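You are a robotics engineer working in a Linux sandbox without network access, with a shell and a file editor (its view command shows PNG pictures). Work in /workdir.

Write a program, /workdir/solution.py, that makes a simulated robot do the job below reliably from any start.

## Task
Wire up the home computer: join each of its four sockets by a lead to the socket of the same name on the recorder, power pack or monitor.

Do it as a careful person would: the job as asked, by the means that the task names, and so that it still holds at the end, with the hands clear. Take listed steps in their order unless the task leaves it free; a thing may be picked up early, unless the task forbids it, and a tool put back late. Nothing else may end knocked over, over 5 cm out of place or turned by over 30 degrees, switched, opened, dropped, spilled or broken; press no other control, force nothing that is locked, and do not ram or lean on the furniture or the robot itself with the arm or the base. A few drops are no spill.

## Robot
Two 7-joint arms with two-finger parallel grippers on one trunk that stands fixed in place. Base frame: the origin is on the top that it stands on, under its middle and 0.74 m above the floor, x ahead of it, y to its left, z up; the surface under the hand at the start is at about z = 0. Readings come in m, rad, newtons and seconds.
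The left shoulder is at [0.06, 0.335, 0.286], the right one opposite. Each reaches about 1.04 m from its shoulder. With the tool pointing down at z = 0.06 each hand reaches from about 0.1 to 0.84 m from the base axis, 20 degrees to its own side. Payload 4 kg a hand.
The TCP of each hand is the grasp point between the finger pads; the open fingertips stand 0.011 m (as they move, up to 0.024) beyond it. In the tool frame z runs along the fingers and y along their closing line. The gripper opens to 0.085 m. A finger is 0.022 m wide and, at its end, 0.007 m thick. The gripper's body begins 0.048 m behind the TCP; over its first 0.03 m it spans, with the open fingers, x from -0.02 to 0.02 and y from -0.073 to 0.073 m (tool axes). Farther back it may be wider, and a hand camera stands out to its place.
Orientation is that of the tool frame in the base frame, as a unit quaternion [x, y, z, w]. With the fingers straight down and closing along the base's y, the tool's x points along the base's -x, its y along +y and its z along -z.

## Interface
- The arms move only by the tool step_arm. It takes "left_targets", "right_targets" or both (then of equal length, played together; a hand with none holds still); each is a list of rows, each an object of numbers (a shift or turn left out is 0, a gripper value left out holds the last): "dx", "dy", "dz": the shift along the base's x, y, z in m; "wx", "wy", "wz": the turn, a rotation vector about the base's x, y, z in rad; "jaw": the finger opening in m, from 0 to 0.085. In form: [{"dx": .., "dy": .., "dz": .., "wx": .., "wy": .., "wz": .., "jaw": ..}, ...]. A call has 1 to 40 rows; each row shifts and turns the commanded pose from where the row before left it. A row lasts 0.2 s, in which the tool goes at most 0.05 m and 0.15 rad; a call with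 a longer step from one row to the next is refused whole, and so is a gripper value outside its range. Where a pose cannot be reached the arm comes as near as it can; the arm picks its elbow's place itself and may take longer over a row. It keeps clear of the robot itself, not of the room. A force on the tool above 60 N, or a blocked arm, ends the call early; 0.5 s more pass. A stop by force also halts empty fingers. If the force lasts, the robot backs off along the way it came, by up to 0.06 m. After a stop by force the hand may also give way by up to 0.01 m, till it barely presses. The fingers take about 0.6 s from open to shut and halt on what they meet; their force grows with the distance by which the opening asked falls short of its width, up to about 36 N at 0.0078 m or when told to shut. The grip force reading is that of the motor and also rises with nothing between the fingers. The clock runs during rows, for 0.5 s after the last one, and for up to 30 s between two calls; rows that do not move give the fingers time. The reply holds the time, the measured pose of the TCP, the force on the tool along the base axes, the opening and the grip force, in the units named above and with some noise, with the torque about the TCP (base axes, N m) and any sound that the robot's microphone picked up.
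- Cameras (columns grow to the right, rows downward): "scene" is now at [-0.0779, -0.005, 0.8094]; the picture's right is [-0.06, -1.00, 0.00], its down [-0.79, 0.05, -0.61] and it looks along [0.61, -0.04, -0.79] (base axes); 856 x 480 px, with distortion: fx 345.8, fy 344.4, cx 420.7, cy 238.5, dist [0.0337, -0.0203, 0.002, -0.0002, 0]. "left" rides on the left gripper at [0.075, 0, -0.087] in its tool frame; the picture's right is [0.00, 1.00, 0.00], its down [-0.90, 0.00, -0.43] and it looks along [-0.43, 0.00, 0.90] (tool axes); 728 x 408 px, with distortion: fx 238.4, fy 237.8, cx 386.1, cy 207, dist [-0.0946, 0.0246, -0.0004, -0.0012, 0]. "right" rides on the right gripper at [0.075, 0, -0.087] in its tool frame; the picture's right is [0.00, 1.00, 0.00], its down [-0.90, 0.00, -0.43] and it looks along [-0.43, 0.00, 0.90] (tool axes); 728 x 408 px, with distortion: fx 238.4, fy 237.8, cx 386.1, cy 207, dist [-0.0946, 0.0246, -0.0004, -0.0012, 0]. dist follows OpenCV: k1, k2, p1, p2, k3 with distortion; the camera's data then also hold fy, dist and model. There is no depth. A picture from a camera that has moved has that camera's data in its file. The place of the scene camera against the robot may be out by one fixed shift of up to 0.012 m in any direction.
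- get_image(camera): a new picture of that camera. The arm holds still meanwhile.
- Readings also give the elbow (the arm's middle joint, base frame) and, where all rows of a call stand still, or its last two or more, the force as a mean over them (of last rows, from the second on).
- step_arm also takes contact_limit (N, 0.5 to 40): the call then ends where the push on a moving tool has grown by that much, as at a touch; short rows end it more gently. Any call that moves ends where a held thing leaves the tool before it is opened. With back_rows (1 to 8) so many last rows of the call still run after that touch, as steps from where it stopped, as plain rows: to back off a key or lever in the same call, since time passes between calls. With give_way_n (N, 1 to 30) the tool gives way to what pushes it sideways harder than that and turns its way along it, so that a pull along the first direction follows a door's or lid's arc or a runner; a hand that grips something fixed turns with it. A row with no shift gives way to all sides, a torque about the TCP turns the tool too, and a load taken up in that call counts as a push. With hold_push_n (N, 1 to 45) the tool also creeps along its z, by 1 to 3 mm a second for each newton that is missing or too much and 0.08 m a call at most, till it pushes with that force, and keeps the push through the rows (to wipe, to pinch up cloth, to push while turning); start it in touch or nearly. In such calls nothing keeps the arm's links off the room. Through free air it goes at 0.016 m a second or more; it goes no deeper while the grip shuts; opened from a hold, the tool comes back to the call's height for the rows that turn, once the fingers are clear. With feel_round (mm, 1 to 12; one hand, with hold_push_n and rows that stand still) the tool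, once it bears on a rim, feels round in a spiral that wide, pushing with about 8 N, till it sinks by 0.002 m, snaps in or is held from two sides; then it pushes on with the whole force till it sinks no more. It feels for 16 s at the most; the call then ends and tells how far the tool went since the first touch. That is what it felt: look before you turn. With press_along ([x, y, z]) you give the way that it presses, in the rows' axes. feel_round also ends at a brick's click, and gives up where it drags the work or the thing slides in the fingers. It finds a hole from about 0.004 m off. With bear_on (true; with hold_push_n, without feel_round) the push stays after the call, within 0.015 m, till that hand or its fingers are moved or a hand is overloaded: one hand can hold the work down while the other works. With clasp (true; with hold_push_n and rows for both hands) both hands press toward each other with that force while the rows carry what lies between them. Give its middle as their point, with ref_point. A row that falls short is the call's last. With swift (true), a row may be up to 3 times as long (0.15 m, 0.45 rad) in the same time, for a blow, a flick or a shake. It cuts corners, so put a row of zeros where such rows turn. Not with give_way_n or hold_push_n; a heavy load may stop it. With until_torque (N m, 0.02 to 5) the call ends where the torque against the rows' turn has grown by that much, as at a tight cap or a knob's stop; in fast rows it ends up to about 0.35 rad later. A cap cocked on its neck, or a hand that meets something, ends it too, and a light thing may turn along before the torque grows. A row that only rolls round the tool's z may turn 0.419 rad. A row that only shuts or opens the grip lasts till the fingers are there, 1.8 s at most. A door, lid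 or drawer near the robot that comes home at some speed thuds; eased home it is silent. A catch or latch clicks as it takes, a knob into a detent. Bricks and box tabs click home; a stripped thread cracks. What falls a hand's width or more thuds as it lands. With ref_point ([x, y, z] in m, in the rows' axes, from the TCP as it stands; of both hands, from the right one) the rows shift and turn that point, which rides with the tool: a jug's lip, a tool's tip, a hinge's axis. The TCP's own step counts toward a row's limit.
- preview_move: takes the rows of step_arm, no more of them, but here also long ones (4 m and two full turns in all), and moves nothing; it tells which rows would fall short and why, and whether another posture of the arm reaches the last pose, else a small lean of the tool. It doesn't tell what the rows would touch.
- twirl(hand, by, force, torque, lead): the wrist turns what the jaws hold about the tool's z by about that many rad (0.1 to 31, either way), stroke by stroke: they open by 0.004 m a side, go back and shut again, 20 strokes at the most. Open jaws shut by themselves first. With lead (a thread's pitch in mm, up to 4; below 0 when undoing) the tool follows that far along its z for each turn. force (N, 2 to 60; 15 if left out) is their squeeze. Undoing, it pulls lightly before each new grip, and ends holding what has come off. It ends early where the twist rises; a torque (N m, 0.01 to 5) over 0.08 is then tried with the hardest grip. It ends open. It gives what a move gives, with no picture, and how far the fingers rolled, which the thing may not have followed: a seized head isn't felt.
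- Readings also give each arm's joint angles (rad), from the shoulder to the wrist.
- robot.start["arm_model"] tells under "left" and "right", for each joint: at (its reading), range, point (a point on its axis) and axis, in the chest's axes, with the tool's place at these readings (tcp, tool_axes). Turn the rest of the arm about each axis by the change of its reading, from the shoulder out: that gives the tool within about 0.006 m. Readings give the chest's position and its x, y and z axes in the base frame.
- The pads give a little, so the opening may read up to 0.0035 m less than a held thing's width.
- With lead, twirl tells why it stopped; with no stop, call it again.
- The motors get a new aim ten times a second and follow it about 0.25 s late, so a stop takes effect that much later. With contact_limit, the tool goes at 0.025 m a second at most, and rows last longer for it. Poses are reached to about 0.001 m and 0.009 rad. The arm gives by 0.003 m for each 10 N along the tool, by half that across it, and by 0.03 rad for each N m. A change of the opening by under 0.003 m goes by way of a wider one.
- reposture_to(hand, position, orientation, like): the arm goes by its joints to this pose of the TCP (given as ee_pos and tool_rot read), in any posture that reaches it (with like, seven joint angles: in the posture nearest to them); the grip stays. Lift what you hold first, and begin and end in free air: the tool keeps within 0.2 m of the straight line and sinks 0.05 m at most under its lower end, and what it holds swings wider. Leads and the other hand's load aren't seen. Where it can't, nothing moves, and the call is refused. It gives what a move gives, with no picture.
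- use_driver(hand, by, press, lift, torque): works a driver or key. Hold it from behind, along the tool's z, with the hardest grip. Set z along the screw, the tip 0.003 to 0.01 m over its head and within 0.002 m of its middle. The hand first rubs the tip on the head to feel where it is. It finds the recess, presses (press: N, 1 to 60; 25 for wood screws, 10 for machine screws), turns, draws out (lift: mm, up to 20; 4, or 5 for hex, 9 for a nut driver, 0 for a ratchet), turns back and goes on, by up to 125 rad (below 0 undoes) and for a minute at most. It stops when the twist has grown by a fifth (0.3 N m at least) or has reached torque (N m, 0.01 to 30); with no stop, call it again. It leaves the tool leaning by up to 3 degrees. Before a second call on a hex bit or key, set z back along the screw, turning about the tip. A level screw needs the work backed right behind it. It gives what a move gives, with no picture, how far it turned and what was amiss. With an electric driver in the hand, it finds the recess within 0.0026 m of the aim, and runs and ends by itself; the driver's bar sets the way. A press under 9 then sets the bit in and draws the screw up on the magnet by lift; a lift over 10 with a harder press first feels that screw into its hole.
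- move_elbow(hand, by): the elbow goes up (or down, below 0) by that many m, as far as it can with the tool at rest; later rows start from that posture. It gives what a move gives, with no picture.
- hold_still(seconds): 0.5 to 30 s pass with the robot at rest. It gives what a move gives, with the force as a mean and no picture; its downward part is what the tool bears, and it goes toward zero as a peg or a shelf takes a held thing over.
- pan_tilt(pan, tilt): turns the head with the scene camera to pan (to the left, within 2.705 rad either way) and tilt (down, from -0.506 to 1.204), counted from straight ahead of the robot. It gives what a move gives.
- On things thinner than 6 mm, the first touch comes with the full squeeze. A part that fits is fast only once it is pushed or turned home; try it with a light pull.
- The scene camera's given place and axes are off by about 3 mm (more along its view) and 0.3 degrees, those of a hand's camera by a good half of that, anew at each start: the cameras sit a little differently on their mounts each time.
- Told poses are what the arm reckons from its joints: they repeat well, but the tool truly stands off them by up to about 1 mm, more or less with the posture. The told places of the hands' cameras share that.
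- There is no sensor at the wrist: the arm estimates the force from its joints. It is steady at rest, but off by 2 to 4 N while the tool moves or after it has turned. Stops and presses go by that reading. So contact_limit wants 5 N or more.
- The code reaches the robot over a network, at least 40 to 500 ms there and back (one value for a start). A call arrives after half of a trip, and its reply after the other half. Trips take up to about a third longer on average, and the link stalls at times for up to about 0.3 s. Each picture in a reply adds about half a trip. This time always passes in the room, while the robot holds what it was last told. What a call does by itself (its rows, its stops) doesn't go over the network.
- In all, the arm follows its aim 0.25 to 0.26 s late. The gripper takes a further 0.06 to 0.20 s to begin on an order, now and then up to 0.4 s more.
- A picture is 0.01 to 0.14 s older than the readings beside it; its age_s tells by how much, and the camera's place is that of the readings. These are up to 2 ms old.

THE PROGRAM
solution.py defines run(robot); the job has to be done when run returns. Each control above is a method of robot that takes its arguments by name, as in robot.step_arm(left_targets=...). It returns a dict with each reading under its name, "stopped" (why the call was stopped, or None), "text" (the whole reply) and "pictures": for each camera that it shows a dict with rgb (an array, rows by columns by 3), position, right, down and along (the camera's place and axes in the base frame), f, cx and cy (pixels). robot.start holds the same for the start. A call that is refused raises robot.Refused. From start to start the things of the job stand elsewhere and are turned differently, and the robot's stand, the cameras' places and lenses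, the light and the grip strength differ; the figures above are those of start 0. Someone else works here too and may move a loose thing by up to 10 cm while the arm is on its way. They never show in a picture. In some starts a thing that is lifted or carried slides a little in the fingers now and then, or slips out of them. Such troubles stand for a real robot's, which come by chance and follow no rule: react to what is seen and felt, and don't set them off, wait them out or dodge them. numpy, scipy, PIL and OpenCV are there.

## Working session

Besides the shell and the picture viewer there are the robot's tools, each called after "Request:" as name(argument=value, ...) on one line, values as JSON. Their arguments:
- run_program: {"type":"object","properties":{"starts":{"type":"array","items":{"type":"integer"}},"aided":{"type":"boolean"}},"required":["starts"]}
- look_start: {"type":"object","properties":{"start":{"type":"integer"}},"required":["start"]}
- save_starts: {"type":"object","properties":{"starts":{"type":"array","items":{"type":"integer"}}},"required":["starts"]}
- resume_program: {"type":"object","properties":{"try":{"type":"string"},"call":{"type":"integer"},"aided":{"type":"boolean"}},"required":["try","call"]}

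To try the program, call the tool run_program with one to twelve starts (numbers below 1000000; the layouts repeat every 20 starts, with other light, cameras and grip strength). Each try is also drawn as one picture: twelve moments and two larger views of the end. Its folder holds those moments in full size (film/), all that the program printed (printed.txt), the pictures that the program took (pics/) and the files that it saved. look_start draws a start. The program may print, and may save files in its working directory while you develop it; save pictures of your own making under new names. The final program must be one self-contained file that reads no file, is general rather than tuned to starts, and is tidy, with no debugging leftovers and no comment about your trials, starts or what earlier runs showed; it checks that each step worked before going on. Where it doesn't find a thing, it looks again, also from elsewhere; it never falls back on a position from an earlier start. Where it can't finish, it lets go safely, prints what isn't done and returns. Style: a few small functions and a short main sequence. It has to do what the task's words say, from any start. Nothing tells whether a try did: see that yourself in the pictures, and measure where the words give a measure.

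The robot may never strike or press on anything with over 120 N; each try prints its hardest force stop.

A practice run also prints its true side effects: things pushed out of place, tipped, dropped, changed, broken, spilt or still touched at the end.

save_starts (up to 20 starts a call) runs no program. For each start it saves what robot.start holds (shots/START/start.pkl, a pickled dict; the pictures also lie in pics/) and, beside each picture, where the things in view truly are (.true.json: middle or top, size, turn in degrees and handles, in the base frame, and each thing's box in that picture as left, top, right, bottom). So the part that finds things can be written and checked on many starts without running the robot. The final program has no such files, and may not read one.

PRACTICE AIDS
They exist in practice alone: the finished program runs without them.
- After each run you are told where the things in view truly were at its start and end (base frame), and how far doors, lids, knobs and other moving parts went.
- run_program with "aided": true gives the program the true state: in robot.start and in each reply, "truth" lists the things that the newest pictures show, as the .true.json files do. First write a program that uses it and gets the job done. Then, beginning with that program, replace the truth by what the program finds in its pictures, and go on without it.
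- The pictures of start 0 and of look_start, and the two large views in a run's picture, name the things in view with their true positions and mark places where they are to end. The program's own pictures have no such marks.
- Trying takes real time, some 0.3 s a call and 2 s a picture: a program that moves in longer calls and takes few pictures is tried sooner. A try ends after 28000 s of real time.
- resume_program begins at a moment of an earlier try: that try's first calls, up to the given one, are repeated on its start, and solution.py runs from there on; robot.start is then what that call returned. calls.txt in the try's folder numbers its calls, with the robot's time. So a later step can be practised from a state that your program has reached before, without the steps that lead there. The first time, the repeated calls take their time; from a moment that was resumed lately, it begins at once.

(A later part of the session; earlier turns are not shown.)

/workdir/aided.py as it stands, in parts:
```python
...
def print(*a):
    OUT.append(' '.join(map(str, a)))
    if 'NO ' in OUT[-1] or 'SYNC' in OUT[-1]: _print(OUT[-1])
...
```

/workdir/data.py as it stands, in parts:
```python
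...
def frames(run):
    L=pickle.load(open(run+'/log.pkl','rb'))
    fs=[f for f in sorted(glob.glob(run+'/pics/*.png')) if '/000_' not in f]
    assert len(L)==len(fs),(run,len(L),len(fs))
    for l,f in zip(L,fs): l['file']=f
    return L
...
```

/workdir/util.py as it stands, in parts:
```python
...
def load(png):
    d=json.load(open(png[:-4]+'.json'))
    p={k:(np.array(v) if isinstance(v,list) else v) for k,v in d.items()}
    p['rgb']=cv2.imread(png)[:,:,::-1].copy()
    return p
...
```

```bash
cd /workdir; cat shim.py; cat faults2.py; cat util.py; cat data.py
```

```text
# ======== development logging only ========
import pickle, traceback, sys as _sys
_run = run
_L = []
def _note(*a): _L.append(' '.join(str(x) for x in a))
np.set_printoptions(precision=4, suppress=True, linewidth=200)
class _Proxy:
    def __init__(s, r): s.r, s.start, s.Refused, s.n, s.frames = r, r.start, r.Refused, 0, []
    def __getattr__(s, name):
        def call(**kw):
            f = _sys._getframe(1); chain = []
            while f and f.f_code.co_name != 'run':
                if f.f_code.co_name not in ('play', 'heed', 'wrapped', 'drive', 'look'): chain.append(f.f_code.co_name)
                f = f.f_back
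            who = '/'.join(chain[:2][::-1])
            try: st = getattr(s.r, name)(**kw)
            except s.r.Refused as e: _note('REFUSED', name, e); raise
            s.n += 1
            if name == 'get_image':
                s.frames.append(dict(n=s.n, tag=who, hand=kw['camera'], truth=st.get('truth'))); _note(f"{s.n:3d} picture {kw['camera']} {who}", [l for l in st['text'].split('\n') if 'heard' in l] or '')
                return st
            h = kw.get('hand') or ('left' if 'left_targets' in kw else 'right')
            rows = kw.get(h + '_targets', []); d = np.array([sum(r.get(k, 0) for r in rows) for k in ('dx', 'dy', 'dz')])
            last = s.__dict__.get('last', s.start); got = np.array(st[h + '_ee_pos']) - last[h + '_ee_pos']; s.last = st
            extra = [l for l in st['text'].split('\n') if not l.startswith(('left_', 'right_', 'left joints', 'right joints', 't:', 'chest', 'head', 'stops so'))]
            _note(f"{s.n:3d} {h[0]} {who:22s} t={st['t']} at={np.array(st[h+'_ee_pos'])} cmd={(d*1000).round(1)} short={((d-got)*1000).round(1)} F={st[h+'_contact_force']} w={st[h+'_grip_width']}", extra or '', st['stopped'] or '', st[h + '_joint angles'] if name != 'step_arm' else '', 'E', np.round(st[h + '_elbow'], 3))
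            return st
        return call
def _show(v):
    if isinstance(v, Plug): return f"Plug({v.name or v.hue} {v.at[:2]} yaw={np.degrees(v.yaw):.0f} tilt={np.degrees(v.tilt):.1f} fit={v.fit:.2f} crowd={crowding(v):.3f} clear={lies_clear(v)}" + (f" pale={paleness(v):.3f})" if v.hue == 'plain' else ')')
    if isinstance(v, Socket): return f"Socket({v.name} {v.at[:2]} {np.degrees(v.yaw):.1f} {'F' if v.filled else 'open'})"
    if isinstance(v, (list, tuple)): return '[' + ', '.join(map(_show, v)) + ']'
    return str(v)
def _wrap(name, arg=None):
    fn = globals()[name]
    def wrapped(*a, **k):
        try: out = fn(*a, **k)
        except Setback as e: _note('SETBACK in', name, e); raise
        _note('##', name, _show(out if arg is None else a[arg])); return out
    globals()[name] = wrapped
for _n in ('survey', 'loose_plugs', 'next_job', 'hover', 'with_tilt', 'grip', 'free_spot', 'roomiest_hold', 'held_sideways'): _wrap(_n)
for _n in ('inspect', 'push_home'): _wrap(_n, 1)
def run(robot):
    p = _Proxy(robot)
    try: _run(p)
    except Exception: _note(traceback.format_exc()); raise
    finally:
        open('out.txt', 'w').write('\n'.join(_L)); pickle.dump(p.frames, open('log.pkl', 'wb'))


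# ======== fault injection, development only ========
_state = dict(done=False)
_line_up = line_up
def line_up(arm, socket, depth):
    miss = socket.name == 'POWER' and socket.at[1] > 0.04 and not _state['done']
    _state['done'] |= miss
    _line_up(arm, socket, depth + 0.006 * miss)
import numpy as np, cv2, pickle, json
from scipy.spatial.transform import Rotation as Rot
np.set_printoptions(precision=4, suppress=True, linewidth=160)
def load(png):
    d=json.load(open(png[:-4]+'.json'))
    p={k:(np.array(v) if isinstance(v,list) else v) for k,v in d.items()}
    p['rgb']=cv2.imread(png)[:,:,::-1].copy()
    return p
def KR(p):
    K=np.array([[p['f'],0,p['cx']],[0,p.get('fy',p['f']),p['cy']],[0,0,1]])
    return K,np.array([p['right'],p['down'],p['along']])
def proj(p,X):
    X=np.asarray(X,float); K,R=KR(p)
    c=(X-p['position'])@R.T
    x=c[...,0]/c[...,2];y=c[...,1]/c[...,2]
    k1,k2,p1,p2,k3=p['dist'];r2=x*x+y*y
    s=1+k1*r2+k2*r2*r2+k3*r2**3
    return np.stack([K[0,0]*(x*s+2*p1*x*y+p2*(r2+2*x*x))+K[0,2],K[1,1]*(y*s+p1*(r2+2*y*y)+2*p2*x*y)+K[1,2]],-1)
def ray(p,uv):
    K,R=KR(p)
    n=cv2.undistortPointsIter(np.array(uv,float).reshape(-1,1,2),K,np.array(p['dist'],float),None,None,(3,50,1e-9)).reshape(-1,2)
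    d=np.c_[n,np.ones(len(n))]@R
    return (d/np.linalg.norm(d,axis=1)[:,None]).squeeze()
def tri(obs):
    A=np.zeros((3,3));b=np.zeros(3)
    for p,uv in obs:
        d=ray(p,uv);M=np.eye(3)-np.outer(d,d);A+=M;b+=M@p['position']
    X=np.linalg.solve(A,b)
    return X,[proj(p,X)-uv for p,uv in obs]
def warp(p,o,u,v,nu,nv):
    a,b=np.meshgrid(np.arange(nu),np.arange(nv))
    X=np.asarray(o)+a[...,None]*np.asarray(u)+b[...,None]*np.asarray(v)
    m=proj(p,X).astype(np.float32)
    return cv2.remap(p['rgb'],m[...,0],m[...,1],cv2.INTER_CUBIC)
def save(n,im): cv2.imwrite(n,np.ascontiguousarray(im[:,:,::-1]) if im.ndim==3 else im)
from util import *
import glob
def frames(run):
    L=pickle.load(open(run+'/log.pkl','rb'))
    fs=[f for f in sorted(glob.glob(run+'/pics/*.png')) if '/000_' not in f]
    assert len(L)==len(fs),(run,len(L),len(fs))
    for l,f in zip(L,fs): l['file']=f
    return L
def montage(ims,cols,out,labels=None):
    ims=[np.ascontiguousarray(i) for i in ims]
    if labels:
        for i,l in zip(ims,labels): cv2.putText(i,l,(3,12),0,0.42,(255,60,60),1)
    while len(ims)%cols: ims.append(ims[0]*0)
    save(out,np.vstack([np.hstack(ims[i:i+cols]) for i in range(0,len(ims),cols)]))
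```

```bash
cd /workdir; sed -n 330,410p main.py
```

```text
        self.play([{'jaw': jaw}])

    def travel(self, *poses, step=0.04, jaw=None, **limits):
        """Goes through the poses in straight lines, and checks that it has got to the last."""
        rows, (place, turn) = [], (self.at, self.turn)
        for next_place, next_turn in poses:
            rows += straight(next_place - place, (next_turn * turn.inv()).as_rotvec(), step)
            place, turn = next_place, next_turn
        if jaw is not None:
            rows[0]['jaw'] = jaw
        self.play(rows + [{'dx': 0.0}], **limits)
        if np.linalg.norm(self.at - place) > 0.008:
            raise Setback(f'the {self.side} hand has not got where it was sent')

    def in_reach(self, place, turn):
        """The nearest pose toward the shoulder that the arm takes without stretching."""
        shoulder = np.array([0.06, 0.335 * self.sign, 0.286])
        wrist = place - 0.31 * turn.apply(UP) - shoulder
        return place - raised(wrist, 0) * max(0, 1 - np.sqrt(0.71 ** 2 - wrist[2] ** 2) / np.hypot(*wrist[:2])), turn

    def risen(self, z):
        """The present pose, at this height at least."""
        return raised(self.at, max(self.at[2], z)), self.turn

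    def park(self):
        self.travel((np.array([0.5, 0.33 * self.sign, 0.28]), facing(0)))

    def rise(self, z):
        """Goes up with open fingers. If a lead has caught in them, slackens it toward the devices till it drops."""
        low, high, upright = self.risen(0.095)[0], self.risen(z)[0], facing(self.turn.as_euler('ZYX')[0])
        self.set_jaw(OPEN)
        try:
            self.travel(self.in_reach(high, upright), contact_limit=7)
        except Setback:
            self.travel((low, upright))
            self.travel((low - np.clip(low[0] - 0.42, 0, 0.07) * heading(0), upright), contact_limit=7)
            raise

    def straighten_up(self):
        """Rises into free air and takes the working posture, with the elbow up so that it does not swing wide."""
        self.heed(self.robot.move_elbow(hand=self.side, by=0.2))
        self.rise(0.36)
        self.heed(self.robot.reposture_to(hand=self.side, position=[0.5, 0.3 * self.sign, 0.36],
                                          orientation=facing(0).as_quat().tolist(), like=POSTURE))


def straight(shift, turn, step):
    """The rows of a straight move."""
    count = int(max(1, np.ceil(np.linalg.norm(shift) / step), np.ceil(np.linalg.norm(turn) / 0.14)))
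    row = dict(zip(('dx', 'dy', 'dz', 'wx', 'wy', 'wz'), (np.r_[shift, turn] / count).tolist()))
    return [dict(row) for _ in range(count)]


def nearer_arm(arms, *places):
    """The arm for work at these places, once the other one is out of its way."""
    arm, idle = arms if np.mean([place[1] for place in places]) > -0.02 else arms[::-1]
    if idle.at[2] < 0.25:
        idle.park()
    return arm


# ---------------------------------------------------------------- looking round

def survey(arms, aside):
    """All sockets, two of each name, as the hands see them from behind the devices."""
    seen = []
    for x, sweep in SWEEPS:
        for y in sweep:
            place = np.array([x, y + aside / 2, 0.14])
            arm = nearer_arm(arms, place)
            arm.travel((raised(place, 0.2), facing(0, 0.3)), arm.in_reach(place, facing(0, 0.6)), jaw=OPEN)
            seen += find_sockets(arm.look(), place - 0.11 * heading(0), 130, 180)
        sockets = []
        for socket in sorted(seen, key=lambda socket: -socket.fit):
            namesakes = [other for other in sockets if other.name == socket.name]
            if socket.fit > 0.8 and len(namesakes) < 2 and all(apart(socket.at, s.at) > 0.07 for s in namesakes):
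                sockets.append(socket)
        if len(sockets) == 2 * len(LEADS):
            return sockets
    raise Setback('not all sockets are seen')
```

```bash
cd /workdir; for s in 53 68 66; do echo "=== $s"; grep -n -B26 -A3 -E "SETBACK in push_home the plug has not gone home in the (VIDEO|MIC)" runs/031_start$s/out.txt | cut -c1-210; done
```

```text
=== 53
402-319 l with_tilt/shift        t=505.2 at=[0.5037 0.0628 0.0862] cmd=[  0. 100.   0.] short=[0.3 0.  0. ] F=[-2.0, -1.2, 0.3] w=0.0505    E [0.306 0.198 0.601]
403-320 picture left work/with_tilt 
404-321 l with_tilt/shift        t=506.8 at=[ 0.5043 -0.0373  0.0863] cmd=[  -0. -100.    0.] short=[-0.6  0.1 -0.1] F=[-2.9, -0.3, -1.5] w=0.0505    E [0.308 0.139 0.567]
405-## with_tilt Plug(VIDEO [ 0.502  -0.0369] yaw=-8 tilt=0.0 fit=0.94 crowd=0.003 clear=True)
406-322 l grip/travel            t=507.8 at=[ 0.5028 -0.0366  0.0764] cmd=[ -1.3   0.2 -10.3] short=[ 0.2 -0.5 -0.4] F=[-1.8, 0.8, -0.9] w=0.0225    E [0.309 0.136 0.564]
407-323 l grip/travel            t=510.0 at=[ 0.5025 -0.0374  0.0255] cmd=[  0.2  -0.5 -50.4] short=[0.5 0.3 0.5] F=[-1.7, -0.4, 0.9] w=0.0225    E [0.324 0.123 0.539]
408-324 l grip/set_jaw           t=511.3 at=[ 0.5026 -0.0374  0.0255] cmd=[0 0 0] short=[-0.1  0.   0. ] F=[-1.6, -0.6, 0.6] w=0.0115    E [0.324 0.123 0.539]
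409-## grip True
410-325 l carry/travel           t=520.9 at=[0.459  0.0627 0.0516] cmd=[-43.6 100.1  26. ] short=[-0.   0.  -0.1] F=[0.0, 0.9, 0.4] w=0.0115    E [0.294 0.18  0.601]
411-326 picture left line_up/line_up 
412-## held_sideways 0.0004999999999999627
413-327 l line_up/shift          t=522.5 at=[0.4427 0.0624 0.0515] cmd=[-16.8  -0.1  -0.1] short=[-0.5  0.2  0. ] F=[0.2, 0.7, -0.3] w=0.0115    E [0.286 0.179 0.607]
414-328 l push_home/shift        t=523.5 at=[0.4397 0.0624 0.0515] cmd=[-2.5  0.1  0. ] short=[0.5 0.1 0. ] F=[-0.3, -0.7, -0.8] w=0.0115    E [0.284 0.179 0.608]
415-329 l push_home/shift        t=524.6 at=[0.4375 0.0624 0.0521] cmd=[-2.5  0.1  0. ] short=[-0.3  0.1 -0.6] F=[0.3, 0.3, -1.0] w=0.0115    E [0.283 0.179 0.609]
416-330 l push_home/shift        t=525.6 at=[0.4371 0.0624 0.0519] cmd=[-2.5  0.1  0. ] short=[-2.1  0.1  0.2] F=[3.3, 0.5, -0.7] w=0.0115    E [0.282 0.178 0.61 ]
417-331 l push_home/shift        t=526.6 at=[0.4368 0.0624 0.0521] cmd=[-2.5  0.1  0. ] short=[-2.2  0.1 -0.2] F=[7.5, 0.9, -2.5] w=0.0115    E [0.281 0.178 0.61 ]
418-332 l push_home/shift        t=527.5 at=[0.4307 0.0654 0.0528] cmd=[-9.9  0.3  0. ] short=[-3.8 -2.7 -0.7] F=[12.6, 4.7, -2.4] w=0.0115    E [0.275 0.178 0.614]
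419-333 l push_home/shift        t=528.5 at=[0.4312 0.0628 0.0518] cmd=[ 7.8 -0.2  0. ] short=[7.3 2.4 1. ] F=[2.0, 0.1, 0.4] w=0.0115    E [0.28  0.179 0.611]
420-334 l push_home/shift        t=529.3 at=[0.4305 0.0633 0.0528] cmd=[-13.4   0.4   0. ] short=[-12.7  -0.1  -1. ] F=[21.5, -0.1, -5.5] w=0.0115    E [0.273 0.178 0.615]
421-335 l push_home/shift        t=530.8 at=[0.4312 0.063  0.0519] cmd=[13.3 -0.3  0. ] short=[12.6 -0.   0.9] F=[3.4, 0.2, -2.3] w=0.0115    E [0.279 0.179 0.611]
422-336 l push_home/shift        t=531.6 at=[0.4302 0.0635 0.0529] cmd=[-13.3   0.3   0. ] short=[-12.3  -0.2  -1. ] F=[20.0, -0.1, -5.4] w=0.0115    E [0.272 0.178 0.616]
423-337 l push_home/shift        t=533.1 at=[0.431  0.0629 0.0519] cmd=[13.  -0.3  0. ] short=[12.2  0.3  1. ] F=[3.0, 0.1, 0.0] w=0.0115    E [0.279 0.179 0.611]
424-338 l push_home/shift        t=533.9 at=[0.4303 0.0634 0.0528] cmd=[-13.2   0.3   0. ] short=[-12.5  -0.2  -0.9] F=[22.4, -0.2, -6.2] w=0.0115    E [0.272 0.177 0.616]
425-339 l push_home/shift        t=535.4 at=[0.4312 0.0626 0.0517] cmd=[13.3 -0.3  0. ] short=[12.4  0.5  1.1] F=[2.8, -0.4, -0.3] w=0.0115    E [0.279 0.178 0.611]
426-340 l push_home/shift        t=536.2 at=[0.4303 0.0634 0.0529] cmd=[-13.1   0.3   0. ] short=[-12.2  -0.5  -1.2] F=[22.2, 0.5, -7.0] w=0.0115    E [0.272 0.177 0.616]
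427-341 l push_home/shift        t=537.6 at=[0.4313 0.0625 0.0518] cmd=[13.1 -0.3  0. ] short=[12.1  0.6  1.1] F=[2.6, 1.5, -0.7] w=0.0115    E [0.279 0.178 0.611]
428:SETBACK in push_home the plug has not gone home in the VIDEO socket
429-342 l plug_in/shift          t=539.5 at=[0.4574 0.0619 0.0516] cmd=[27.7 -0.7  0. ] short=[ 1.6 -0.1  0.2] F=[-0.5, 0.4, -0.7] w=0.0115    E [0.294 0.179 0.602]
430-343 l carry/travel           t=549.1 at=[ 0.5025 -0.0373  0.0276] cmd=[ 45.2 -99.3 -24.1] short=[ 0.1 -0.1 -0.1] F=[0.2, -0.1, -0.3] w=0.0115    E [0.323 0.122 0.54 ]
431-344 l let_go/set_jaw         t=550.1 at=[ 0.5026 -0.0373  0.0278] cmd=[0 0 0] short=[-0.1  0.  -0.2] F=[0.2, -0.6, 0.1] w=0.0225    E [0.323 0.122 0.54 ]
=== 68
263-213 r with_tilt/shift        t=412.9 at=[ 0.5592 -0.1098  0.0862] cmd=[  0. 100.   0.] short=[ 0.7 -0.4  0.4] F=[0.6, -0.1, 0.7] w=0.05    E [ 0.329 -0.207  0.585]
264-214 picture right work/with_tilt 
265-215 r with_tilt/shift        t=415.7 at=[ 0.5595 -0.2092  0.0855] cmd=[  -0. -100.    0.] short=[-0.3 -0.6  0.7] F=[1.1, 1.2, 0.1] w=0.05    E [ 0.329 -0.263  0.602]
266-## with_tilt Plug(MIC [ 0.5584 -0.2101] yaw=-10 tilt=3.4 fit=0.90 crowd=0.001 clear=True pale=0.060)
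267-216 r grip/travel            t=417.6 at=[ 0.5637 -0.2113  0.0777] cmd=[ 4.  -1.8 -8.7] short=[-0.2  0.3 -0.9] F=[0.7, -0.1, 1.5] w=0.022    E [ 0.345 -0.267  0.589]
268-217 r grip/travel            t=420.1 at=[ 0.561  -0.2112  0.0264] cmd=[ -3.1   0.8 -50.8] short=[-0.4  0.7  0.5] F=[0.1, -0.2, 0.9] w=0.022    E [ 0.368 -0.259  0.564]
269-218 r grip/set_jaw           t=421.3 at=[ 0.5608 -0.2112  0.0266] cmd=[0 0 0] short=[ 0.2  0.  -0.2] F=[-0.3, 0.0, 0.5] w=0.0115    E [ 0.369 -0.26   0.563]
270-## grip True
271-219 r carry/travel           t=428.7 at=[ 0.5092 -0.2093  0.0516] cmd=[-51.8   1.7  25.1] short=[-0.2 -0.2  0.1] F=[0.6, 0.0, 1.0] w=0.0115    E [ 0.322 -0.265  0.609]
272-220 picture right line_up/line_up 
273-## held_sideways -0.0020500000000000284
274-221 r line_up/shift          t=430.7 at=[ 0.4943 -0.2068  0.0519] cmd=[-15.7   2.    0.1] short=[-0.8 -0.5 -0.2] F=[1.5, 0.4, -0.5] w=0.0115    E [ 0.314 -0.264  0.614]
275-222 r push_home/shift        t=431.9 at=[ 0.4917 -0.2076  0.0521] cmd=[-2.5  0.   0. ] short=[ 0.1  0.8 -0.2] F=[0.9, -0.6, -0.4] w=0.0115    E [ 0.313 -0.264  0.616]
276-223 r push_home/shift        t=433.1 at=[ 0.4884 -0.2069  0.0519] cmd=[-2.5  0.   0. ] short=[ 0.8 -0.7  0.2] F=[1.3, -0.3, 0.7] w=0.0115    E [ 0.312 -0.264  0.616]
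277-224 r push_home/shift        t=434.5 at=[ 0.4868 -0.2075  0.0518] cmd=[-2.5  0.   0. ] short=[-0.9  0.6  0.1] F=[1.9, 1.1, 0.7] w=0.0115    E [ 0.311 -0.264  0.617]
278-225 r push_home/shift        t=435.7 at=[ 0.4865 -0.2075  0.0521] cmd=[-2.5  0.   0. ] short=[-2.2  0.  -0.3] F=[7.0, -0.1, 0.0] w=0.0115    E [ 0.309 -0.263  0.618]
279-226 r push_home/shift        t=436.7 at=[ 0.4785 -0.2076  0.0551] cmd=[-11.8   0.1   0. ] short=[-3.8  0.2 -3. ] F=[11.3, 0.0, 4.1] w=0.0115    E [ 0.302 -0.264  0.623]
280-227 r push_home/shift        t=437.9 at=[ 0.4788 -0.2075  0.0546] cmd=[ 6.  -0.1  0. ] short=[ 5.7 -0.2  0.5] F=[3.6, -0.3, 5.3] w=0.0115    E [ 0.306 -0.264  0.621]
281-228 r push_home/shift        t=438.9 at=[ 0.4771 -0.2077  0.0557] cmd=[-13.7   0.1   0. ] short=[-12.    0.3  -1.1] F=[19.4, -1.4, 0.2] w=0.0115    E [ 0.299 -0.263  0.626]
282-229 r push_home/shift        t=440.4 at=[ 0.4774 -0.2075  0.0546] cmd=[12.3 -0.1  0. ] short=[12.  -0.3  1.1] F=[3.0, -0.6, 5.6] w=0.0115    E [ 0.305 -0.264  0.622]
283-230 r push_home/shift        t=441.4 at=[ 0.4763 -0.2077  0.0557] cmd=[-13.7   0.1   0. ] short=[-12.6   0.3  -1.1] F=[21.9, -1.3, -0.6] w=0.0115    E [ 0.298 -0.263  0.626]
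284-231 r push_home/shift        t=443.0 at=[ 0.4772 -0.2073  0.0546] cmd=[12.9 -0.1  0. ] short=[12.  -0.5  1.1] F=[1.9, -0.8, 5.6] w=0.0115    E [ 0.305 -0.264  0.622]
285-232 r push_home/shift        t=444.0 at=[ 0.4761 -0.2075  0.0558] cmd=[-13.1   0.1   0. ] short=[-12.    0.3  -1.2] F=[20.1, -1.6, -0.6] w=0.0115    E [ 0.298 -0.263  0.626]
286-233 r push_home/shift        t=445.8 at=[ 0.4771 -0.2075  0.0542] cmd=[12.9 -0.1  0. ] short=[11.9 -0.1  1.6] F=[2.1, -0.6, 6.6] w=0.0115    E [ 0.305 -0.264  0.622]
287-234 r push_home/shift        t=446.8 at=[ 0.476  -0.2077  0.0557] cmd=[-13.    0.1   0. ] short=[-11.9   0.3  -1.5] F=[21.4, -1.4, -0.1] w=0.0115    E [ 0.298 -0.263  0.626]
288-235 r push_home/shift        t=448.3 at=[ 0.4767 -0.2074  0.0547] cmd=[12.9 -0.1  0. ] short=[12.2 -0.4  1. ] F=[2.2, -0.3, 5.5] w=0.0115    E [ 0.305 -0.264  0.622]
289:SETBACK in push_home the plug has not gone home in the MIC socket
290-236 r plug_in/shift          t=450.5 at=[ 0.5074 -0.2069  0.0511] cmd=[32.3 -0.3  0. ] short=[ 1.6 -0.8  3.6] F=[0.2, 0.5, 0.3] w=0.0115    E [ 0.321 -0.264  0.609]
291-237 r carry/travel           t=458.0 at=[ 0.5607 -0.2107  0.029 ] cmd=[ 53.4  -4.3 -22.5] short=[ 0.1 -0.5 -0.4] F=[-0.1, 1.0, 0.6] w=0.0115    E [ 0.368 -0.258  0.563]
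292-238 r let_go/set_jaw         t=459.2 at=[ 0.5608 -0.2107  0.0292] cmd=[0 0 0] short=[-0.1  0.  -0.2] F=[0.1, 1.1, 0.7] w=0.0215    E [ 0.368 -0.258  0.563]
=== 66
99- 78 r with_tilt/shift        t=142.0 at=[ 0.4795 -0.2354  0.0859] cmd=[  0. 100.   0.] short=[ 0.2 -0.2  0.3] F=[-0.2, -0.6, 0.0] w=0.0505    E [ 0.285 -0.281  0.638]
100- 79 picture right work/with_tilt 
101- 80 r with_tilt/shift        t=143.4 at=[ 0.4797 -0.3355  0.0857] cmd=[  -0. -100.    0.] short=[-0.2  0.1  0.2] F=[1.3, 2.0, -2.5] w=0.0505    E [ 0.285 -0.338  0.641]
102-## with_tilt Plug(MIC [ 0.4788 -0.3357] yaw=1 tilt=0.0 fit=0.89 crowd=0.000 clear=True pale=0.102)
103- 81 r grip/travel            t=144.9 at=[ 0.4803 -0.3355  0.0766] cmd=[ 0.1 -0.2 -9.7] short=[-0.5 -0.2 -0.6] F=[-0.3, -0.5, -0.5] w=0.0224    E [ 0.292 -0.338  0.637]
104- 82 r grip/travel            t=147.1 at=[ 0.48   -0.3355  0.0258] cmd=[ -0.5  -0.2 -50.6] short=[-0.2 -0.2  0.2] F=[0.5, 0.5, 0.8] w=0.0224    E [ 0.328 -0.336  0.61 ]
105- 83 r grip/set_jaw           t=148.1 at=[ 0.48   -0.3355  0.0258] cmd=[0 0 0] short=[0. 0. 0.] F=[0.3, 1.4, 0.2] w=0.0116    E [ 0.328 -0.337  0.61 ]
106-## grip True
107- 84 r carry/travel           t=154.4 at=[ 0.4579 -0.3173  0.0516] cmd=[-21.4  18.1  26. ] short=[ 0.7 -0.1  0.2] F=[1.2, -0.6, 0.2] w=0.0116    E [ 0.298 -0.327  0.633]
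108- 85 picture right line_up/line_up 
109-## held_sideways -3.552713678800501e-17
110- 86 r line_up/shift          t=155.8 at=[ 0.4424 -0.3177  0.0523] cmd=[-15.5  -0.1   0.2] short=[-0.   0.3 -0.5] F=[1.1, -3.3, -1.2] w=0.0116    E [ 0.291 -0.327  0.638]
111- 87 r push_home/shift        t=156.8 at=[ 0.4395 -0.3173  0.0518] cmd=[-2.5  0.   0. ] short=[ 0.4 -0.4  0.5] F=[1.4, -2.8, -0.4] w=0.0116    E [ 0.29  -0.327  0.638]
112- 88 r push_home/shift        t=157.8 at=[ 0.4369 -0.3179  0.0516] cmd=[-2.5  0.   0. ] short=[0.1 0.6 0.2] F=[0.5, -1.6, -1.2] w=0.0116    E [ 0.289 -0.328  0.639]
113- 89 r push_home/shift        t=158.8 at=[ 0.4354 -0.3173  0.0528] cmd=[-2.5  0.   0. ] short=[-1.  -0.6 -1.2] F=[2.6, -2.3, -2.2] w=0.0116    E [ 0.287 -0.327  0.64 ]
114- 90 r push_home/shift        t=159.7 at=[ 0.4351 -0.3174  0.053 ] cmd=[-2.5  0.   0. ] short=[-2.2  0.1 -0.2] F=[5.2, -1.9, -3.2] w=0.0116    E [ 0.286 -0.327  0.641]
115- 91 r push_home/shift        t=160.5 at=[ 0.4343 -0.3173  0.0541] cmd=[-11.3   0.    0. ] short=[-10.5  -0.1  -1.1] F=[22.5, -1.3, -8.0] w=0.0116    E [ 0.28  -0.327  0.645]
116- 92 r push_home/shift        t=161.9 at=[ 0.4354 -0.3175  0.0528] cmd=[13.2  0.   0. ] short=[12.1  0.2  1.3] F=[2.9, -2.1, -2.1] w=0.0116    E [ 0.287 -0.327  0.64 ]
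117- 93 r push_home/shift        t=162.7 at=[ 0.4344 -0.3175  0.054 ] cmd=[-12.9   0.    0. ] short=[-11.9   0.   -1.2] F=[19.0, -2.0, -7.7] w=0.0116    E [ 0.28  -0.327  0.644]
118- 94 r push_home/shift        t=164.1 at=[ 0.4354 -0.3173  0.0526] cmd=[13.  0.  0.] short=[12.  -0.2  1.4] F=[2.7, -3.3, -1.6] w=0.0116    E [ 0.287 -0.327  0.64 ]
119- 95 r push_home/shift        t=164.8 at=[ 0.4344 -0.3175  0.0542] cmd=[-13.   0.   0.] short=[-12.    0.2  -1.6] F=[19.3, -2.2, -6.4] w=0.0116    E [ 0.281 -0.327  0.644]
120- 96 r push_home/shift        t=166.2 at=[ 0.4353 -0.3174  0.0528] cmd=[13.  0.  0.] short=[12.1 -0.1  1.4] F=[2.4, -3.4, -0.3] w=0.0116    E [ 0.287 -0.327  0.64 ]
121- 97 r push_home/shift        t=167.1 at=[ 0.4343 -0.3176  0.0539] cmd=[-13.1   0.    0. ] short=[-12.1   0.2  -1.1] F=[18.5, -2.3, -6.4] w=0.0116    E [ 0.281 -0.327  0.644]
122- 98 r push_home/shift        t=168.4 at=[ 0.4354 -0.3175  0.0525] cmd=[13.  0.  0.] short=[11.9 -0.1  1.4] F=[2.4, -1.3, -0.9] w=0.0116    E [ 0.287 -0.327  0.64 ]
123- 99 r push_home/shift        t=169.2 at=[ 0.4344 -0.3174  0.0539] cmd=[-12.9   0.    0. ] short=[-11.9  -0.1  -1.4] F=[19.7, -2.7, -6.7] w=0.0116    E [ 0.281 -0.327  0.644]
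124-100 r push_home/shift        t=170.6 at=[ 0.4355 -0.3174  0.0521] cmd=[13.  0.  0.] short=[11.9  0.   1.8] F=[0.7, -3.1, -0.9] w=0.0116    E [ 0.288 -0.327  0.64 ]
125:SETBACK in push_home the plug has not gone home in the MIC socket
126-101 r plug_in/shift          t=172.2 at=[ 0.4579 -0.3175  0.0524] cmd=[23.1  0.   0. ] short=[ 0.7  0.1 -0.3] F=[-1.2, -1.1, -0.3] w=0.0116    E [ 0.298 -0.327  0.633]
127-102 r carry/travel           t=178.4 at=[ 0.4799 -0.3356  0.0271] cmd=[ 22.1 -18.  -24.6] short=[0.1 0.1 0.7] F=[2.0, -0.3, -1.6] w=0.0116    E [ 0.327 -0.336  0.611]
128-103 r let_go/set_jaw         t=179.9 at=[ 0.4797 -0.3357  0.0281] cmd=[0 0 0] short=[ 0.2  0.1 -1. ] F=[1.7, -1.3, -1.4] w=0.0224    E [ 0.326 -0.336  0.612]
```

```bash
cd /workdir; cat tmp/lu3.py; cat tmp/tilts.py; python3 - <<'E'
import pickle, numpy as np
np.set_printoptions(precision=4, suppress=True, linewidth=200)
L=pickle.load(open('runs/031_start53/log.pkl','rb'))
for f in L:
    if f['n'] in (320,326): print(f['n'],f['tag']); print(f['truth'])
E
```

```text
import sys,glob,json; sys.path.insert(0,'/workdir')
import numpy as np, cv2
from util import load
import main as m
def tcp(j):
    r,d,a=(np.array(j[k]) for k in('right','down','along'))
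    x=-0.90*d-0.43*a; z=-0.43*d+0.90*a; x/=np.linalg.norm(x); z/=np.linalg.norm(z)
    return np.array(j['position'])-0.075*x+0.087*z, np.arctan2(x[1],x[0])
tiles=[]
for a in sys.argv[1:]:
    s,n=a.split(':'); f=glob.glob(f'runs/*_start{s}/pics/{n}_*.png')[0]
    p=load(f); v=m.View(p); t,yaw=tcp(p); mid=t-0.02*m.UP
    u,w=v.pixels(mid)
    img=cv2.resize(p['rgb'][int(w)-75:int(w)+85,int(u)-35:int(u)+45],None,fx=4,fy=4,interpolation=cv2.INTER_CUBIC)
    img=np.uint8(255*(img/255.)**0.7)
    cv2.putText(img,a,(5,20),0,0.6,(255,255,0),2)
    tiles.append(img)
n=4 if len(tiles)>5 else len(tiles)
tiles+= [tiles[0]*0]*(-len(tiles)%n)
cv2.imwrite('tmp/a.png',np.vstack([np.hstack(tiles[i:i+n]) for i in range(0,len(tiles),n)])[:,:,::-1])
import sys,pickle,glob,collections; sys.path.insert(0,'/workdir')
import numpy as np
from data import *
from util import load
C=collections.Counter(); out=[]
for d in sorted(glob.glob('runs/0[012]*/log.pkl')):
    d=d[:-8]
    try: fr=list(frames(d))
    except Exception as e: continue
    for l in fr:
        if 'line_up' not in l['tag'] or not l.get('truth'): continue
        pl=[t for t in l['truth'] if t['name'].endswith('plug') and 'fume' not in t['name']]
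        p=load(l['file']); dn,a=p['down'],p['along']; x=-0.90*dn-0.43*a; z=-0.43*dn+0.90*a
        mid=p['position']-0.075*x+0.107*z
        g=min(pl,key=lambda t:np.linalg.norm(t['centre']-mid))
        C[g.get('tilt')]+=1
        if g.get('tilt') and abs(g['tilt']-90)>2: out.append((d,l['n'],g['name'],g['tilt'],((g['centre']-mid)*1000).round(1)))
print(sorted(C.items(),key=str)); print(*out,sep='\n')
320 work/with_tilt
[{'name': 'white lead', 'centre': [0.545, -0.212, 0.012], 'corners': [[0.449, -0.087, 0.031], [0.448, -0.328, 0.031], [0.573, -0.319, 0.005], [0.575, -0.113, 0.004]], 'top_z': 0.031}, {'name': 'white plug', 'centre': [0.422, -0.087, 0.032], 'size': [0.012, 0.012, 0.058], 'yaw': 89.0, 'tilt': 91, 'foot_top_z': [0.025, 0.038]}, {'name': 'white plug', 'centre': [0.421, -0.328, 0.032], 'size': [0.012, 0.012, 0.058], 'yaw': 91.0, 'tilt': 91, 'foot_top_z': [0.025, 0.038]}, {'name': 'grey lead', 'centre': [0.512, -0.209, 0.019], 'corners': [[0.449, -0.147, 0.032], [0.447, -0.268, 0.032], [0.542, -0.253, 0.012], [0.536, -0.158, 0.013]], 'top_z': 0.032}, {'name': 'grey plug', 'centre': [0.422, -0.147, 0.032], 'size': [0.012, 0.012, 0.058], 'yaw': 89.0, 'tilt': 90, 'foot_top_z': [0.025, 0.039]}, {'name': 'grey plug', 'centre': [0.42, -0.268, 0.032], 'size': [0.012, 0.012, 0.058], 'yaw': 91.0, 'tilt': 90, 'foot_top_z': [0.026, 0.038]}, {'name': 'blue lead', 'centre': [0.552, 0.083, 0.014], 'corners': [[0.451, 0.001, 0.031], [0.548, -0.008, 0.01], [0.593, 0.16, 0.01], [0.484, 0.174, 0.033]], 'top_z': 0.033}, {'name': 'blue plug', 'centre': [0.426, 0.002, 0.032], 'size': [0.012, 0.012, 0.054], 'yaw': 87.0, 'tilt': 91, 'foot_top_z': [0.025, 0.038]}, {'name': 'blue plug', 'centre': [0.46, 0.173, 0.033], 'size': [0.012, 0.012, 0.054], 'yaw': 93.0, 'tilt': 89, 'foot_top_z':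 [0.026, 0.039]}, {'name': 'yellow lead', 'centre': [0.609, 0.14, 0.006], 'corners': [[0.457, 0.321, 0.032], [0.527, -0.041, 0.006], [0.662, -0.024, 0.002], [0.587, 0.307, 0.007]], 'top_z': 0.032}, {'name': 'yellow plug', 'centre': [0.502, -0.037, 0.006], 'size': [0.012, 0.012, 0.054], 'yaw': 82.0, 'tilt': 90, 'foot_top_z': [0.0, 0.012]}, {'name': 'yellow plug', 'centre': [0.432, 0.325, 0.032], 'size': [0.012, 0.012, 0.054], 'yaw': 82.0, 'tilt': 90, 'foot_top_z': [0.025, 0.039]}, {'name': 'power pack', 'centre': [0.332, 0.168, 0.031], 'size': [0.084, 0.22, 0.062], 'yaw': 92.0, 'tilt': 0, 'foot_top_z': [0.0, 0.062]}, {'name': 'home computer', 'centre': [0.298, -0.039, 0.032], 'size': [0.29, 0.22, 0.063], 'yaw': 89.0, 'tilt': 0, 'foot_top_z': [0.0, 0.063]}, {'name': 'power resistor', 'centre': [0.448, -0.515, 0.115], 'size': [0.088, 0.009, 0.009], 'yaw': 98.0, 'tilt': 0, 'foot_top_z': [0.11, 0.119]}, {'name': 'fuse', 'centre': [0.45, -0.585, 0.113], 'size': [0.032, 0.006, 0.006], 'yaw': -175.0, 'tilt': 0, 'foot_top_z': [0.11, 0.116]}]
326 line_up/line_up
[{'name': 'white lead', 'centre': [0.545, -0.212, 0.012], 'corners': [[0.449, -0.087, 0.031], [0.448, -0.328, 0.031], [0.573, -0.319, 0.005], [0.575, -0.113, 0.004]], 'top_z': 0.031}, {'name': 'white plug', 'centre': [0.422, -0.087, 0.032], 'size': [0.012, 0.012, 0.058], 'yaw': 89.0, 'tilt': 91, 'foot_top_z': [0.025, 0.038]}, {'name': 'white plug', 'centre': [0.421, -0.328, 0.032], 'size': [0.012, 0.012, 0.058], 'yaw': 91.0, 'tilt': 91, 'foot_top_z': [0.025, 0.038]}, {'name': 'grey lead', 'centre': [0.512, -0.209, 0.019], 'corners': [[0.449, -0.147, 0.032], [0.447, -0.268, 0.032], [0.542, -0.253, 0.012], [0.536, -0.158, 0.013]], 'top_z': 0.032}, {'name': 'grey plug', 'centre': [0.422, -0.147, 0.032], 'size': [0.012, 0.012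, 0.058], 'yaw': 89.0, 'tilt': 90, 'foot_top_z': [0.025, 0.039]}, {'name': 'grey plug', 'centre': [0.42, -0.268, 0.032], 'size': [0.012, 0.012, 0.058], 'yaw': 91.0, 'tilt': 90, 'foot_top_z': [0.026, 0.038]}, {'name': 'blue lead', 'centre': [0.552, 0.083, 0.015], 'corners': [[0.451, 0.001, 0.031], [0.548, -0.008, 0.011], [0.593, 0.16, 0.009], [0.484, 0.174, 0.033]], 'top_z': 0.033}, {'name': 'blue plug', 'centre': [0.426, 0.002, 0.032], 'size': [0.012, 0.012, 0.054], 'yaw': 87.0, 'tilt': 91, 'foot_top_z': [0.025, 0.038]}, {'name': 'blue plug', 'centre': [0.46, 0.173, 0.033], 'size': [0.012, 0.012, 0.054], 'yaw': 93.0, 'tilt': 89, 'foot_top_z': [0.026, 0.039]}, {'name': 'yellow lead', 'centre': [0.592, 0.162, 0.01], 'corners': [[0.457, 0.321, 0.032], [0.483, 0.062, 0.032], [0.639, 0.028, 0.002], [0.594, 0.307, 0.005]], 'top_z': 0.032}, {'name': 'yellow plug', 'centre': [0.459, 0.063, 0.033], 'size': [0.012, 0.012, 0.054], 'yaw': 88.0, 'tilt': 93, 'foot_top_z': [0.026, 0.041]}, {'name': 'yellow plug', 'centre': [0.432, 0.325, 0.032], 'size': [0.012, 0.012, 0.054], 'yaw': 82.0, 'tilt': 91, 'foot_top_z': [0.025, 0.039]}, {'name': 'power pack', 'centre': [0.332, 0.168, 0.031], 'size': [0.084, 0.22, 0.062], 'yaw': 92.0, 'tilt': 0, 'foot_top_z': [0.0, 0.062]}, {'name': 'home computer', 'centre': [0.298, -0.039, 0.032], 'size': [0.29, 0.22, 0.063], 'yaw': 89.0, 'tilt': 0, 'foot_top_z': [0.0, 0.063]}, {'name': 'power resistor', 'centre': [0.448, -0.515, 0.115], 'size': [0.088, 0.009, 0.009], 'yaw': 98.0, 'tilt': 0, 'foot_top_z': [0.11, 0.119]}, {'name': 'fuse', 'centre': [0.45, -0.585, 0.113], 'size': [0.032, 0.006, 0.006], 'yaw': -175.0, 'tilt': 0, 'foot_top_z': [0.11, 0.116]}]
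```

```bash
cd /workdir; cat > tmp/ins.py <<'E'
import sys,pickle,glob,re; sys.path.insert(0,'/workdir')
import numpy as np
from data import *
from util import load
for d in sorted(glob.glob(sys.argv[1]+'/log.pkl')):
    d=d[:-8]
    try: fr=list(frames(d))
    except Exception as e: print(d,'x'); continue
    txt=open(d+'/out.txt').read().split('\n')
    idx={int(l[:3]):i for i,l in enumerate(txt) if l[:3].strip().isdigit()}
    hov=None
    for l in fr:
        if not l.get('truth'): continue
        pl=[t for t in l['truth'] if t['name'].endswith('plug') and 'fume' not in t['name']]
        if 'hover' in l['tag']: hov=pl
        if 'line_up' not in l['tag']: continue
        p=load(l['file']); dn,a=p['down'],p['along']; x=-0.90*dn-0.43*a; z=-0.43*dn+0.90*a
        mid=p['position']-0.075*x+0.107*z
        g=min(pl,key=lambda t:np.linalg.norm(t['centre']-mid))
        i=idx[l['n']]; res='?'; n=0
        for t in txt[i+1:]:
            if 'picture' in t and 'line_up' in t: res='again'; break
            if t.startswith('SETB'): res='FAIL'; break
            if t.startswith('## push_home'): res='ok'; break
            n+='push_home' in t
        prev=[t for t in txt[:i] if t.startswith(('## hover','## with_tilt'))][-1]
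        m=re.search(r'\[\s*(\S+)\s+(\S+?)\s*\] yaw=(\S+)(?: tilt=(\S+))?',prev); at=np.array([float(m[1]),float(m[2])])
        h=min(hov,key=lambda t:np.linalg.norm(t['centre'][:2]-at))
        hs=txt[i+1].split()[-1]
        print(d[5:],l['n'],l['hand'][0],g['name'][:6].ljust(6),res.ljust(5),n,'lying tilt',h.get('tilt'),'z',h['centre'][2],'meas',m[4],'| held tilt',g.get('tilt'),'dyaw',round((g['yaw']-90-np.degrees(np.arctan2(x[1],x[0]))+90)%180-90,1),'off',((g['centre']-mid)*1000).round(1),'zc',g['centre'][2],'hs',hs[:7])
E
python3 tmp/ins.py 'runs/031_*'
```

```text
031_start51 34 r white  ok    12 lying tilt 90 z 0.006 meas 0.0 | held tilt 93 dyaw -0.2 off [-2.4 -1.6  1.1] zc 0.033 hs 0.00169
031_start51 68 l blue p FAIL  14 lying tilt 90 z 0.006 meas 0.0 | held tilt 91 dyaw -0.2 off [ 1.8  0.5 -1. ] zc 0.032 hs -0.0001
031_start51 121 r grey p ok    11 lying tilt 90 z 0.006 meas 0.0 | held tilt 91 dyaw -0.4 off [-0.6 -0.9 -0.4] zc 0.032 hs 0.00119
031_start51 154 l blue p ok    9 lying tilt 90 z 0.006 meas 0.0 | held tilt 90 dyaw 0.2 off [ 1.5  1.3 -0.2] zc 0.032 hs -0.0002
031_start51 185 r white  ok    12 lying tilt 90 z 0.006 meas 0.0 | held tilt 90 dyaw -0.2 off [-0.1 -1.  -0.5] zc 0.032 hs 0.00149
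031_start51 237 r grey p ok    11 lying tilt 90 z 0.006 meas 0.0 | held tilt 91 dyaw -0.5 off [-0.5 -1.3 -0.5] zc 0.032 hs 0.00129
031_start51 286 l yellow ok    9 lying tilt 90 z 0.006 meas 0.0 | held tilt 90 dyaw 0.3 off [ 1.1  1.3 -1.7] zc 0.031 hs -0.0004
031_start51 317 l blue p ok    9 lying tilt 90 z 0.006 meas 0.0 | held tilt 90 dyaw 0.1 off [ 1.   1.  -0.5] zc 0.032 hs -0.0003
031_start51 414 l yellow ok    8 lying tilt 90 z 0.006 meas 0.0 | held tilt 90 dyaw 0.5 off [0.9 0.8 0.1] zc 0.032 hs -0.0002
031_start53 34 l blue p FAIL  8 lying tilt 90 z 0.006 meas 3.6 | held tilt 86 dyaw -0.4 off [ 0.   0.5 -2.4] zc 0.031 hs 0.00059
031_start53 81 r grey p ok    14 lying tilt 90 z 0.006 meas 0.0 | held tilt 90 dyaw -0.2 off [-5.5  1.5 -0.8] zc 0.032 hs 0.00029
031_start53 117 r grey p ok    9 lying tilt 90 z 0.006 meas 0.0 | held tilt 90 dyaw -0.3 off [-4.4  1.8 -0.2] zc 0.032 hs 0.00039
031_start53 148 r white  ok    12 lying tilt 90 z 0.006 meas 0.0 | held tilt 91 dyaw -0.3 off [-2.7  1.2 -0.5] zc 0.032 hs 0.00079
031_start53 182 l blue p ok    8 lying tilt 90 z 0.006 meas 3.6 | held tilt 86 dyaw -0.3 off [-1.4  0.3 -2. ] zc 0.031 hs 0.00059
031_start53 212 r white  ok    12 lying tilt 90 z 0.006 meas 0.0 | held tilt 91 dyaw 0.2 off [-3.   1.8 -0.8] zc 0.032 hs 0.00049
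031_start53 246 l yellow ok    9 lying tilt 90 z 0.006 meas 0.0 | held tilt 91 dyaw -0.0 off [-0.3 -0.1 -1. ] zc 0.032 hs 0.00079
031_start53 293 l blue p ok    11 lying tilt 90 z 0.006 meas 0.0 | held tilt 91 dyaw 0.1 off [ 0.6 -0.1 -0.5] zc 0.032 hs 0.00059
031_start53 326 l yellow FAIL  14 lying tilt 90 z 0.006 meas 0.0 | held tilt 93 dyaw -0.3 off [-0.7  0.4  0.3] zc 0.033 hs 0.00049
031_start53 379 l yellow ok    7 lying tilt 90 z 0.006 meas 3.4 | held tilt 86 dyaw 0.1 off [-1.8 -0.  -2.3] zc 0.031 hs 0.00054
031_start66 34 r white  ok    11 lying tilt 90 z 0.006 meas 0.0 | held tilt 90 dyaw 0.3 off [-5.2 -0.1 -1.6] zc 0.032 hs -0.0002
031_start66 85 r grey p FAIL  14 lying tilt 90 z 0.006 meas 0.0 | held tilt 92 dyaw 0.1 off [-4.5 -0.5  0.9] zc 0.033 hs -3.5527
031_start66 138 r white  ok    10 lying tilt 90 z 0.006 meas 0.0 | held tilt 89 dyaw -0.3 off [-4.1 -0.8 -0.6] zc 0.032 hs -3.5527
031_start66 170 l blue p FAIL  14 lying tilt 90 z 0.006 meas 0.0 | held tilt 90 dyaw 0.0 off [ 1.9  0.1 -0.4] zc 0.032 hs 0.00089
031_start66 223 l blue p ok    9 lying tilt 90 z 0.006 meas 0.0 | held tilt 90 dyaw 0.3 off [ 1.9  0.2 -0.5] zc 0.032 hs 0.00079
031_start66 254 l yellow ok    9 lying tilt 90 z 0.006 meas 0.0 | held tilt 90 dyaw -0.4 off [ 1.2 -0.6 -0.3] zc 0.032 hs 0.00099
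031_start66 285 r grey p ok    11 lying tilt 90 z 0.006 meas 0.0 | held tilt 91 dyaw 0.3 off [-4.6 -0.8  0.3] zc 0.033 hs -0.0002
031_start66 318 r grey p ok    11 lying tilt 90 z 0.006 meas 0.0 | held tilt 90 dyaw -0.1 off [-5.3 -0.6 -0.9] zc 0.032 hs -3.5527
031_start66 351 r blue p ok    9 lying tilt 90 z 0.006 meas 4.2 | held tilt 86 dyaw -0.3 off [-1.6 -0.5 -1.6] zc 0.03 hs -0.0003
031_start66 382 r yellow ok    11 lying tilt 90 z 0.006 meas 0.0 | held tilt 90 dyaw 0.5 off [-2.4 -0.1 -0.7] zc 0.031 hs -5.0000
031_start68 34 l blue p FAIL  15 lying tilt 89 z 0.006 meas 0.0 | held tilt 89 dyaw -0.0 off [ 0.4  0.4 -0.3] zc 0.032 hs -0.0002
031_start68 88 r grey p ok    14 lying tilt 90 z 0.006 meas 0.0 | held tilt 91 dyaw 0.1 off [-2.9  0.7  0.2] zc 0.033 hs -0.0023
031_start68 124 l blue p ok    9 lying tilt 89 z 0.006 meas 0.0 | held tilt 89 dyaw 0.1 off [-2.1  0.6 -0.5] zc 0.032 hs -0.0001
031_start68 155 r white  ok    11 lying tilt 90 z 0.006 meas 0.0 | held tilt 90 dyaw 0.3 off [-3.5  0.5 -0.9] zc 0.032 hs -0.0022
031_start68 188 r blue p ok    10 lying tilt 90 z 0.006 meas 0.0 | held tilt 90 dyaw 0.2 off [-1.   0.7 -0.2] zc 0.033 hs -0.0023
031_start68 220 r grey p FAIL  14 lying tilt 90 z 0.006 meas 3.4 | held tilt 85 dyaw -0.3 off [-3.4  0.8 -1.1] zc 0.031 hs -0.0020
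031_start68 273 r grey p ok    9 lying tilt 90 z 0.006 meas 0.0 | held tilt 90 dyaw 0.5 off [-4.5  0.3 -0.6] zc 0.032 hs -0.0025
031_start68 304 l yellow ok    9 lying tilt 90 z 0.006 meas 0.0 | held tilt 90 dyaw 0.5 off [-1.8 -0.  -0.3] zc 0.032 hs -3.5527
031_start68 353 r white  ok    13 lying tilt 90 z 0.006 meas 0.0 | held tilt 90 dyaw -0.1 off [-1.1  0.  -0.1] zc 0.032 hs -0.0019
031_start68 388 r yellow ok    10 lying tilt 90 z 0.006 meas 3.5 | held tilt 86 dyaw 1.1 off [-1.8 -0.1 -1.4] zc 0.031 hs -0.0021
```

```bash
cd /workdir; ls -d runs/*/log.pkl | sed 's/_start.*//' | uniq -c | tr '\n' ' '; python3 tmp/ins.py 'runs/0[12]*' > tmp/ins.txt 2>tmp/ins.err; tail -3 tmp/ins.err; wc -l tmp/ins.txt; grep -c ' ok ' tmp/ins.txt; grep FAIL tmp/ins.txt
```

```text
      3 runs/006      10 runs/007       1 runs/008       6 runs/009       7 runs/012       8 runs/013       1 runs/014       1 runs/015       1 runs/016       1 runs/017      12 runs/019       1 runs/022       9 runs/023       4 runs/024       2 runs/026       1 runs/028       1 runs/029       1 runs/030       4 runs/031 350 tmp/ins.txt
338
012_start5 29 r white  FAIL  12 lying tilt 90 z 0.006 meas None | held tilt 90 dyaw 0.3 off [-3.5  1.5 -1.6] zc 0.032 hs -0.0001
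013_start8 229 r grey p FAIL  20 lying tilt 90 z 0.006 meas None | held tilt 90 dyaw -0.3 off [13.7 -0.7 -0.2] zc 0.032 hs 0.00134
024_start40 96 r white  FAIL  15 lying tilt 90 z 0.006 meas None | held tilt 90 dyaw -0.6 off [ 0.3 -1.4 -0.2] zc 0.032 hs 0.00099
024_start40 238 r white  FAIL  15 lying tilt 90 z 0.006 meas None | held tilt 90 dyaw -0.2 off [-0.8 -1.8 -0.9] zc 0.032 hs 0.00129
024_start41 95 r grey p FAIL  15 lying tilt 90 z 0.006 meas None | held tilt 89 dyaw -0.2 off [-4.  -1.1 -0.6] zc 0.032 hs 0.00089
024_start41 236 r white  FAIL  15 lying tilt 90 z 0.006 meas None | held tilt 90 dyaw -0.0 off [-2.7 -1.4 -0.6] zc 0.032 hs 0.00099
024_start43 97 r grey p FAIL  14 lying tilt 90 z 0.006 meas None | held tilt 90 dyaw 0.0 off [-1.2 -0.1 -1.3] zc 0.031 hs 0.00149
024_start43 238 r grey p FAIL  15 lying tilt 90 z 0.006 meas None | held tilt 90 dyaw 0.4 off [-0.3 -0.   0.1] zc 0.032 hs 0.00139
024_start46 238 r white  FAIL  15 lying tilt 90 z 0.006 meas None | held tilt 90 dyaw 0.2 off [ 2.   0.4 -0.2] zc 0.032 hs -0.0018
```

```bash
cd /workdir; python3 - <<'E'
import re,collections
C=collections.defaultdict(collections.Counter); N=collections.defaultdict(list)
for l in open('tmp/ins.txt'):
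    m=re.search(r'^(\S+) \d+ (.) (\w+).*? (ok|FAIL|again|\?)\s+(\d+) .*held tilt (\S+) .* zc (\S+)',l)
    if not m or m[1].startswith('024'): continue
    k=(m[6],m[7]); C[k][m[4]]+=1; N[k].append(int(m[5]))
for k in sorted(C): print(k,dict(C[k]),round(sum(N[k])/len(N[k]),1))
E
grep -c SETB runs/02[57]*/out.txt 2>/dev/null | head -30; ls runs/025_start5200; cat runs/025_start5200/printed.txt
```

```text
('88', '0.031') {'ok': 1} 17.0
('88', '0.032') {'ok': 1} 11.0
('88', '0.033') {'ok': 1} 9.0
('88', '0.034') {'ok': 1} 9.0
('89', '0.031') {'ok': 3} 9.7
('89', '0.032') {'ok': 24} 11.0
('89', '0.033') {'ok': 3} 9.7
('90', '0.03') {'ok': 1} 10.0
('90', '0.031') {'ok': 29} 10.5
('90', '0.032') {'ok': 175, 'FAIL': 2, 'again': 2} 10.5
('90', '0.033') {'ok': 10} 11.7
('91', '0.031') {'ok': 1} 10.0
('91', '0.032') {'ok': 40} 9.8
('91', '0.033') {'ok': 9} 11.2
('92', '0.03') {'ok': 1} 9.0
('92', '0.032') {'ok': 1} 11.0
('92', '0.033') {'ok': 2} 10.5
('92', '0.034') {'ok': 1} 13.0
('93', '0.033') {'ok': 1} 13.0
('99', '0.03') {'ok': 1} 12.0
calls.txt
film
film.png
pics
printed.txt
solution.py
Looking again: the POWER socket is not where it was.
All four leads are plugged in.
```

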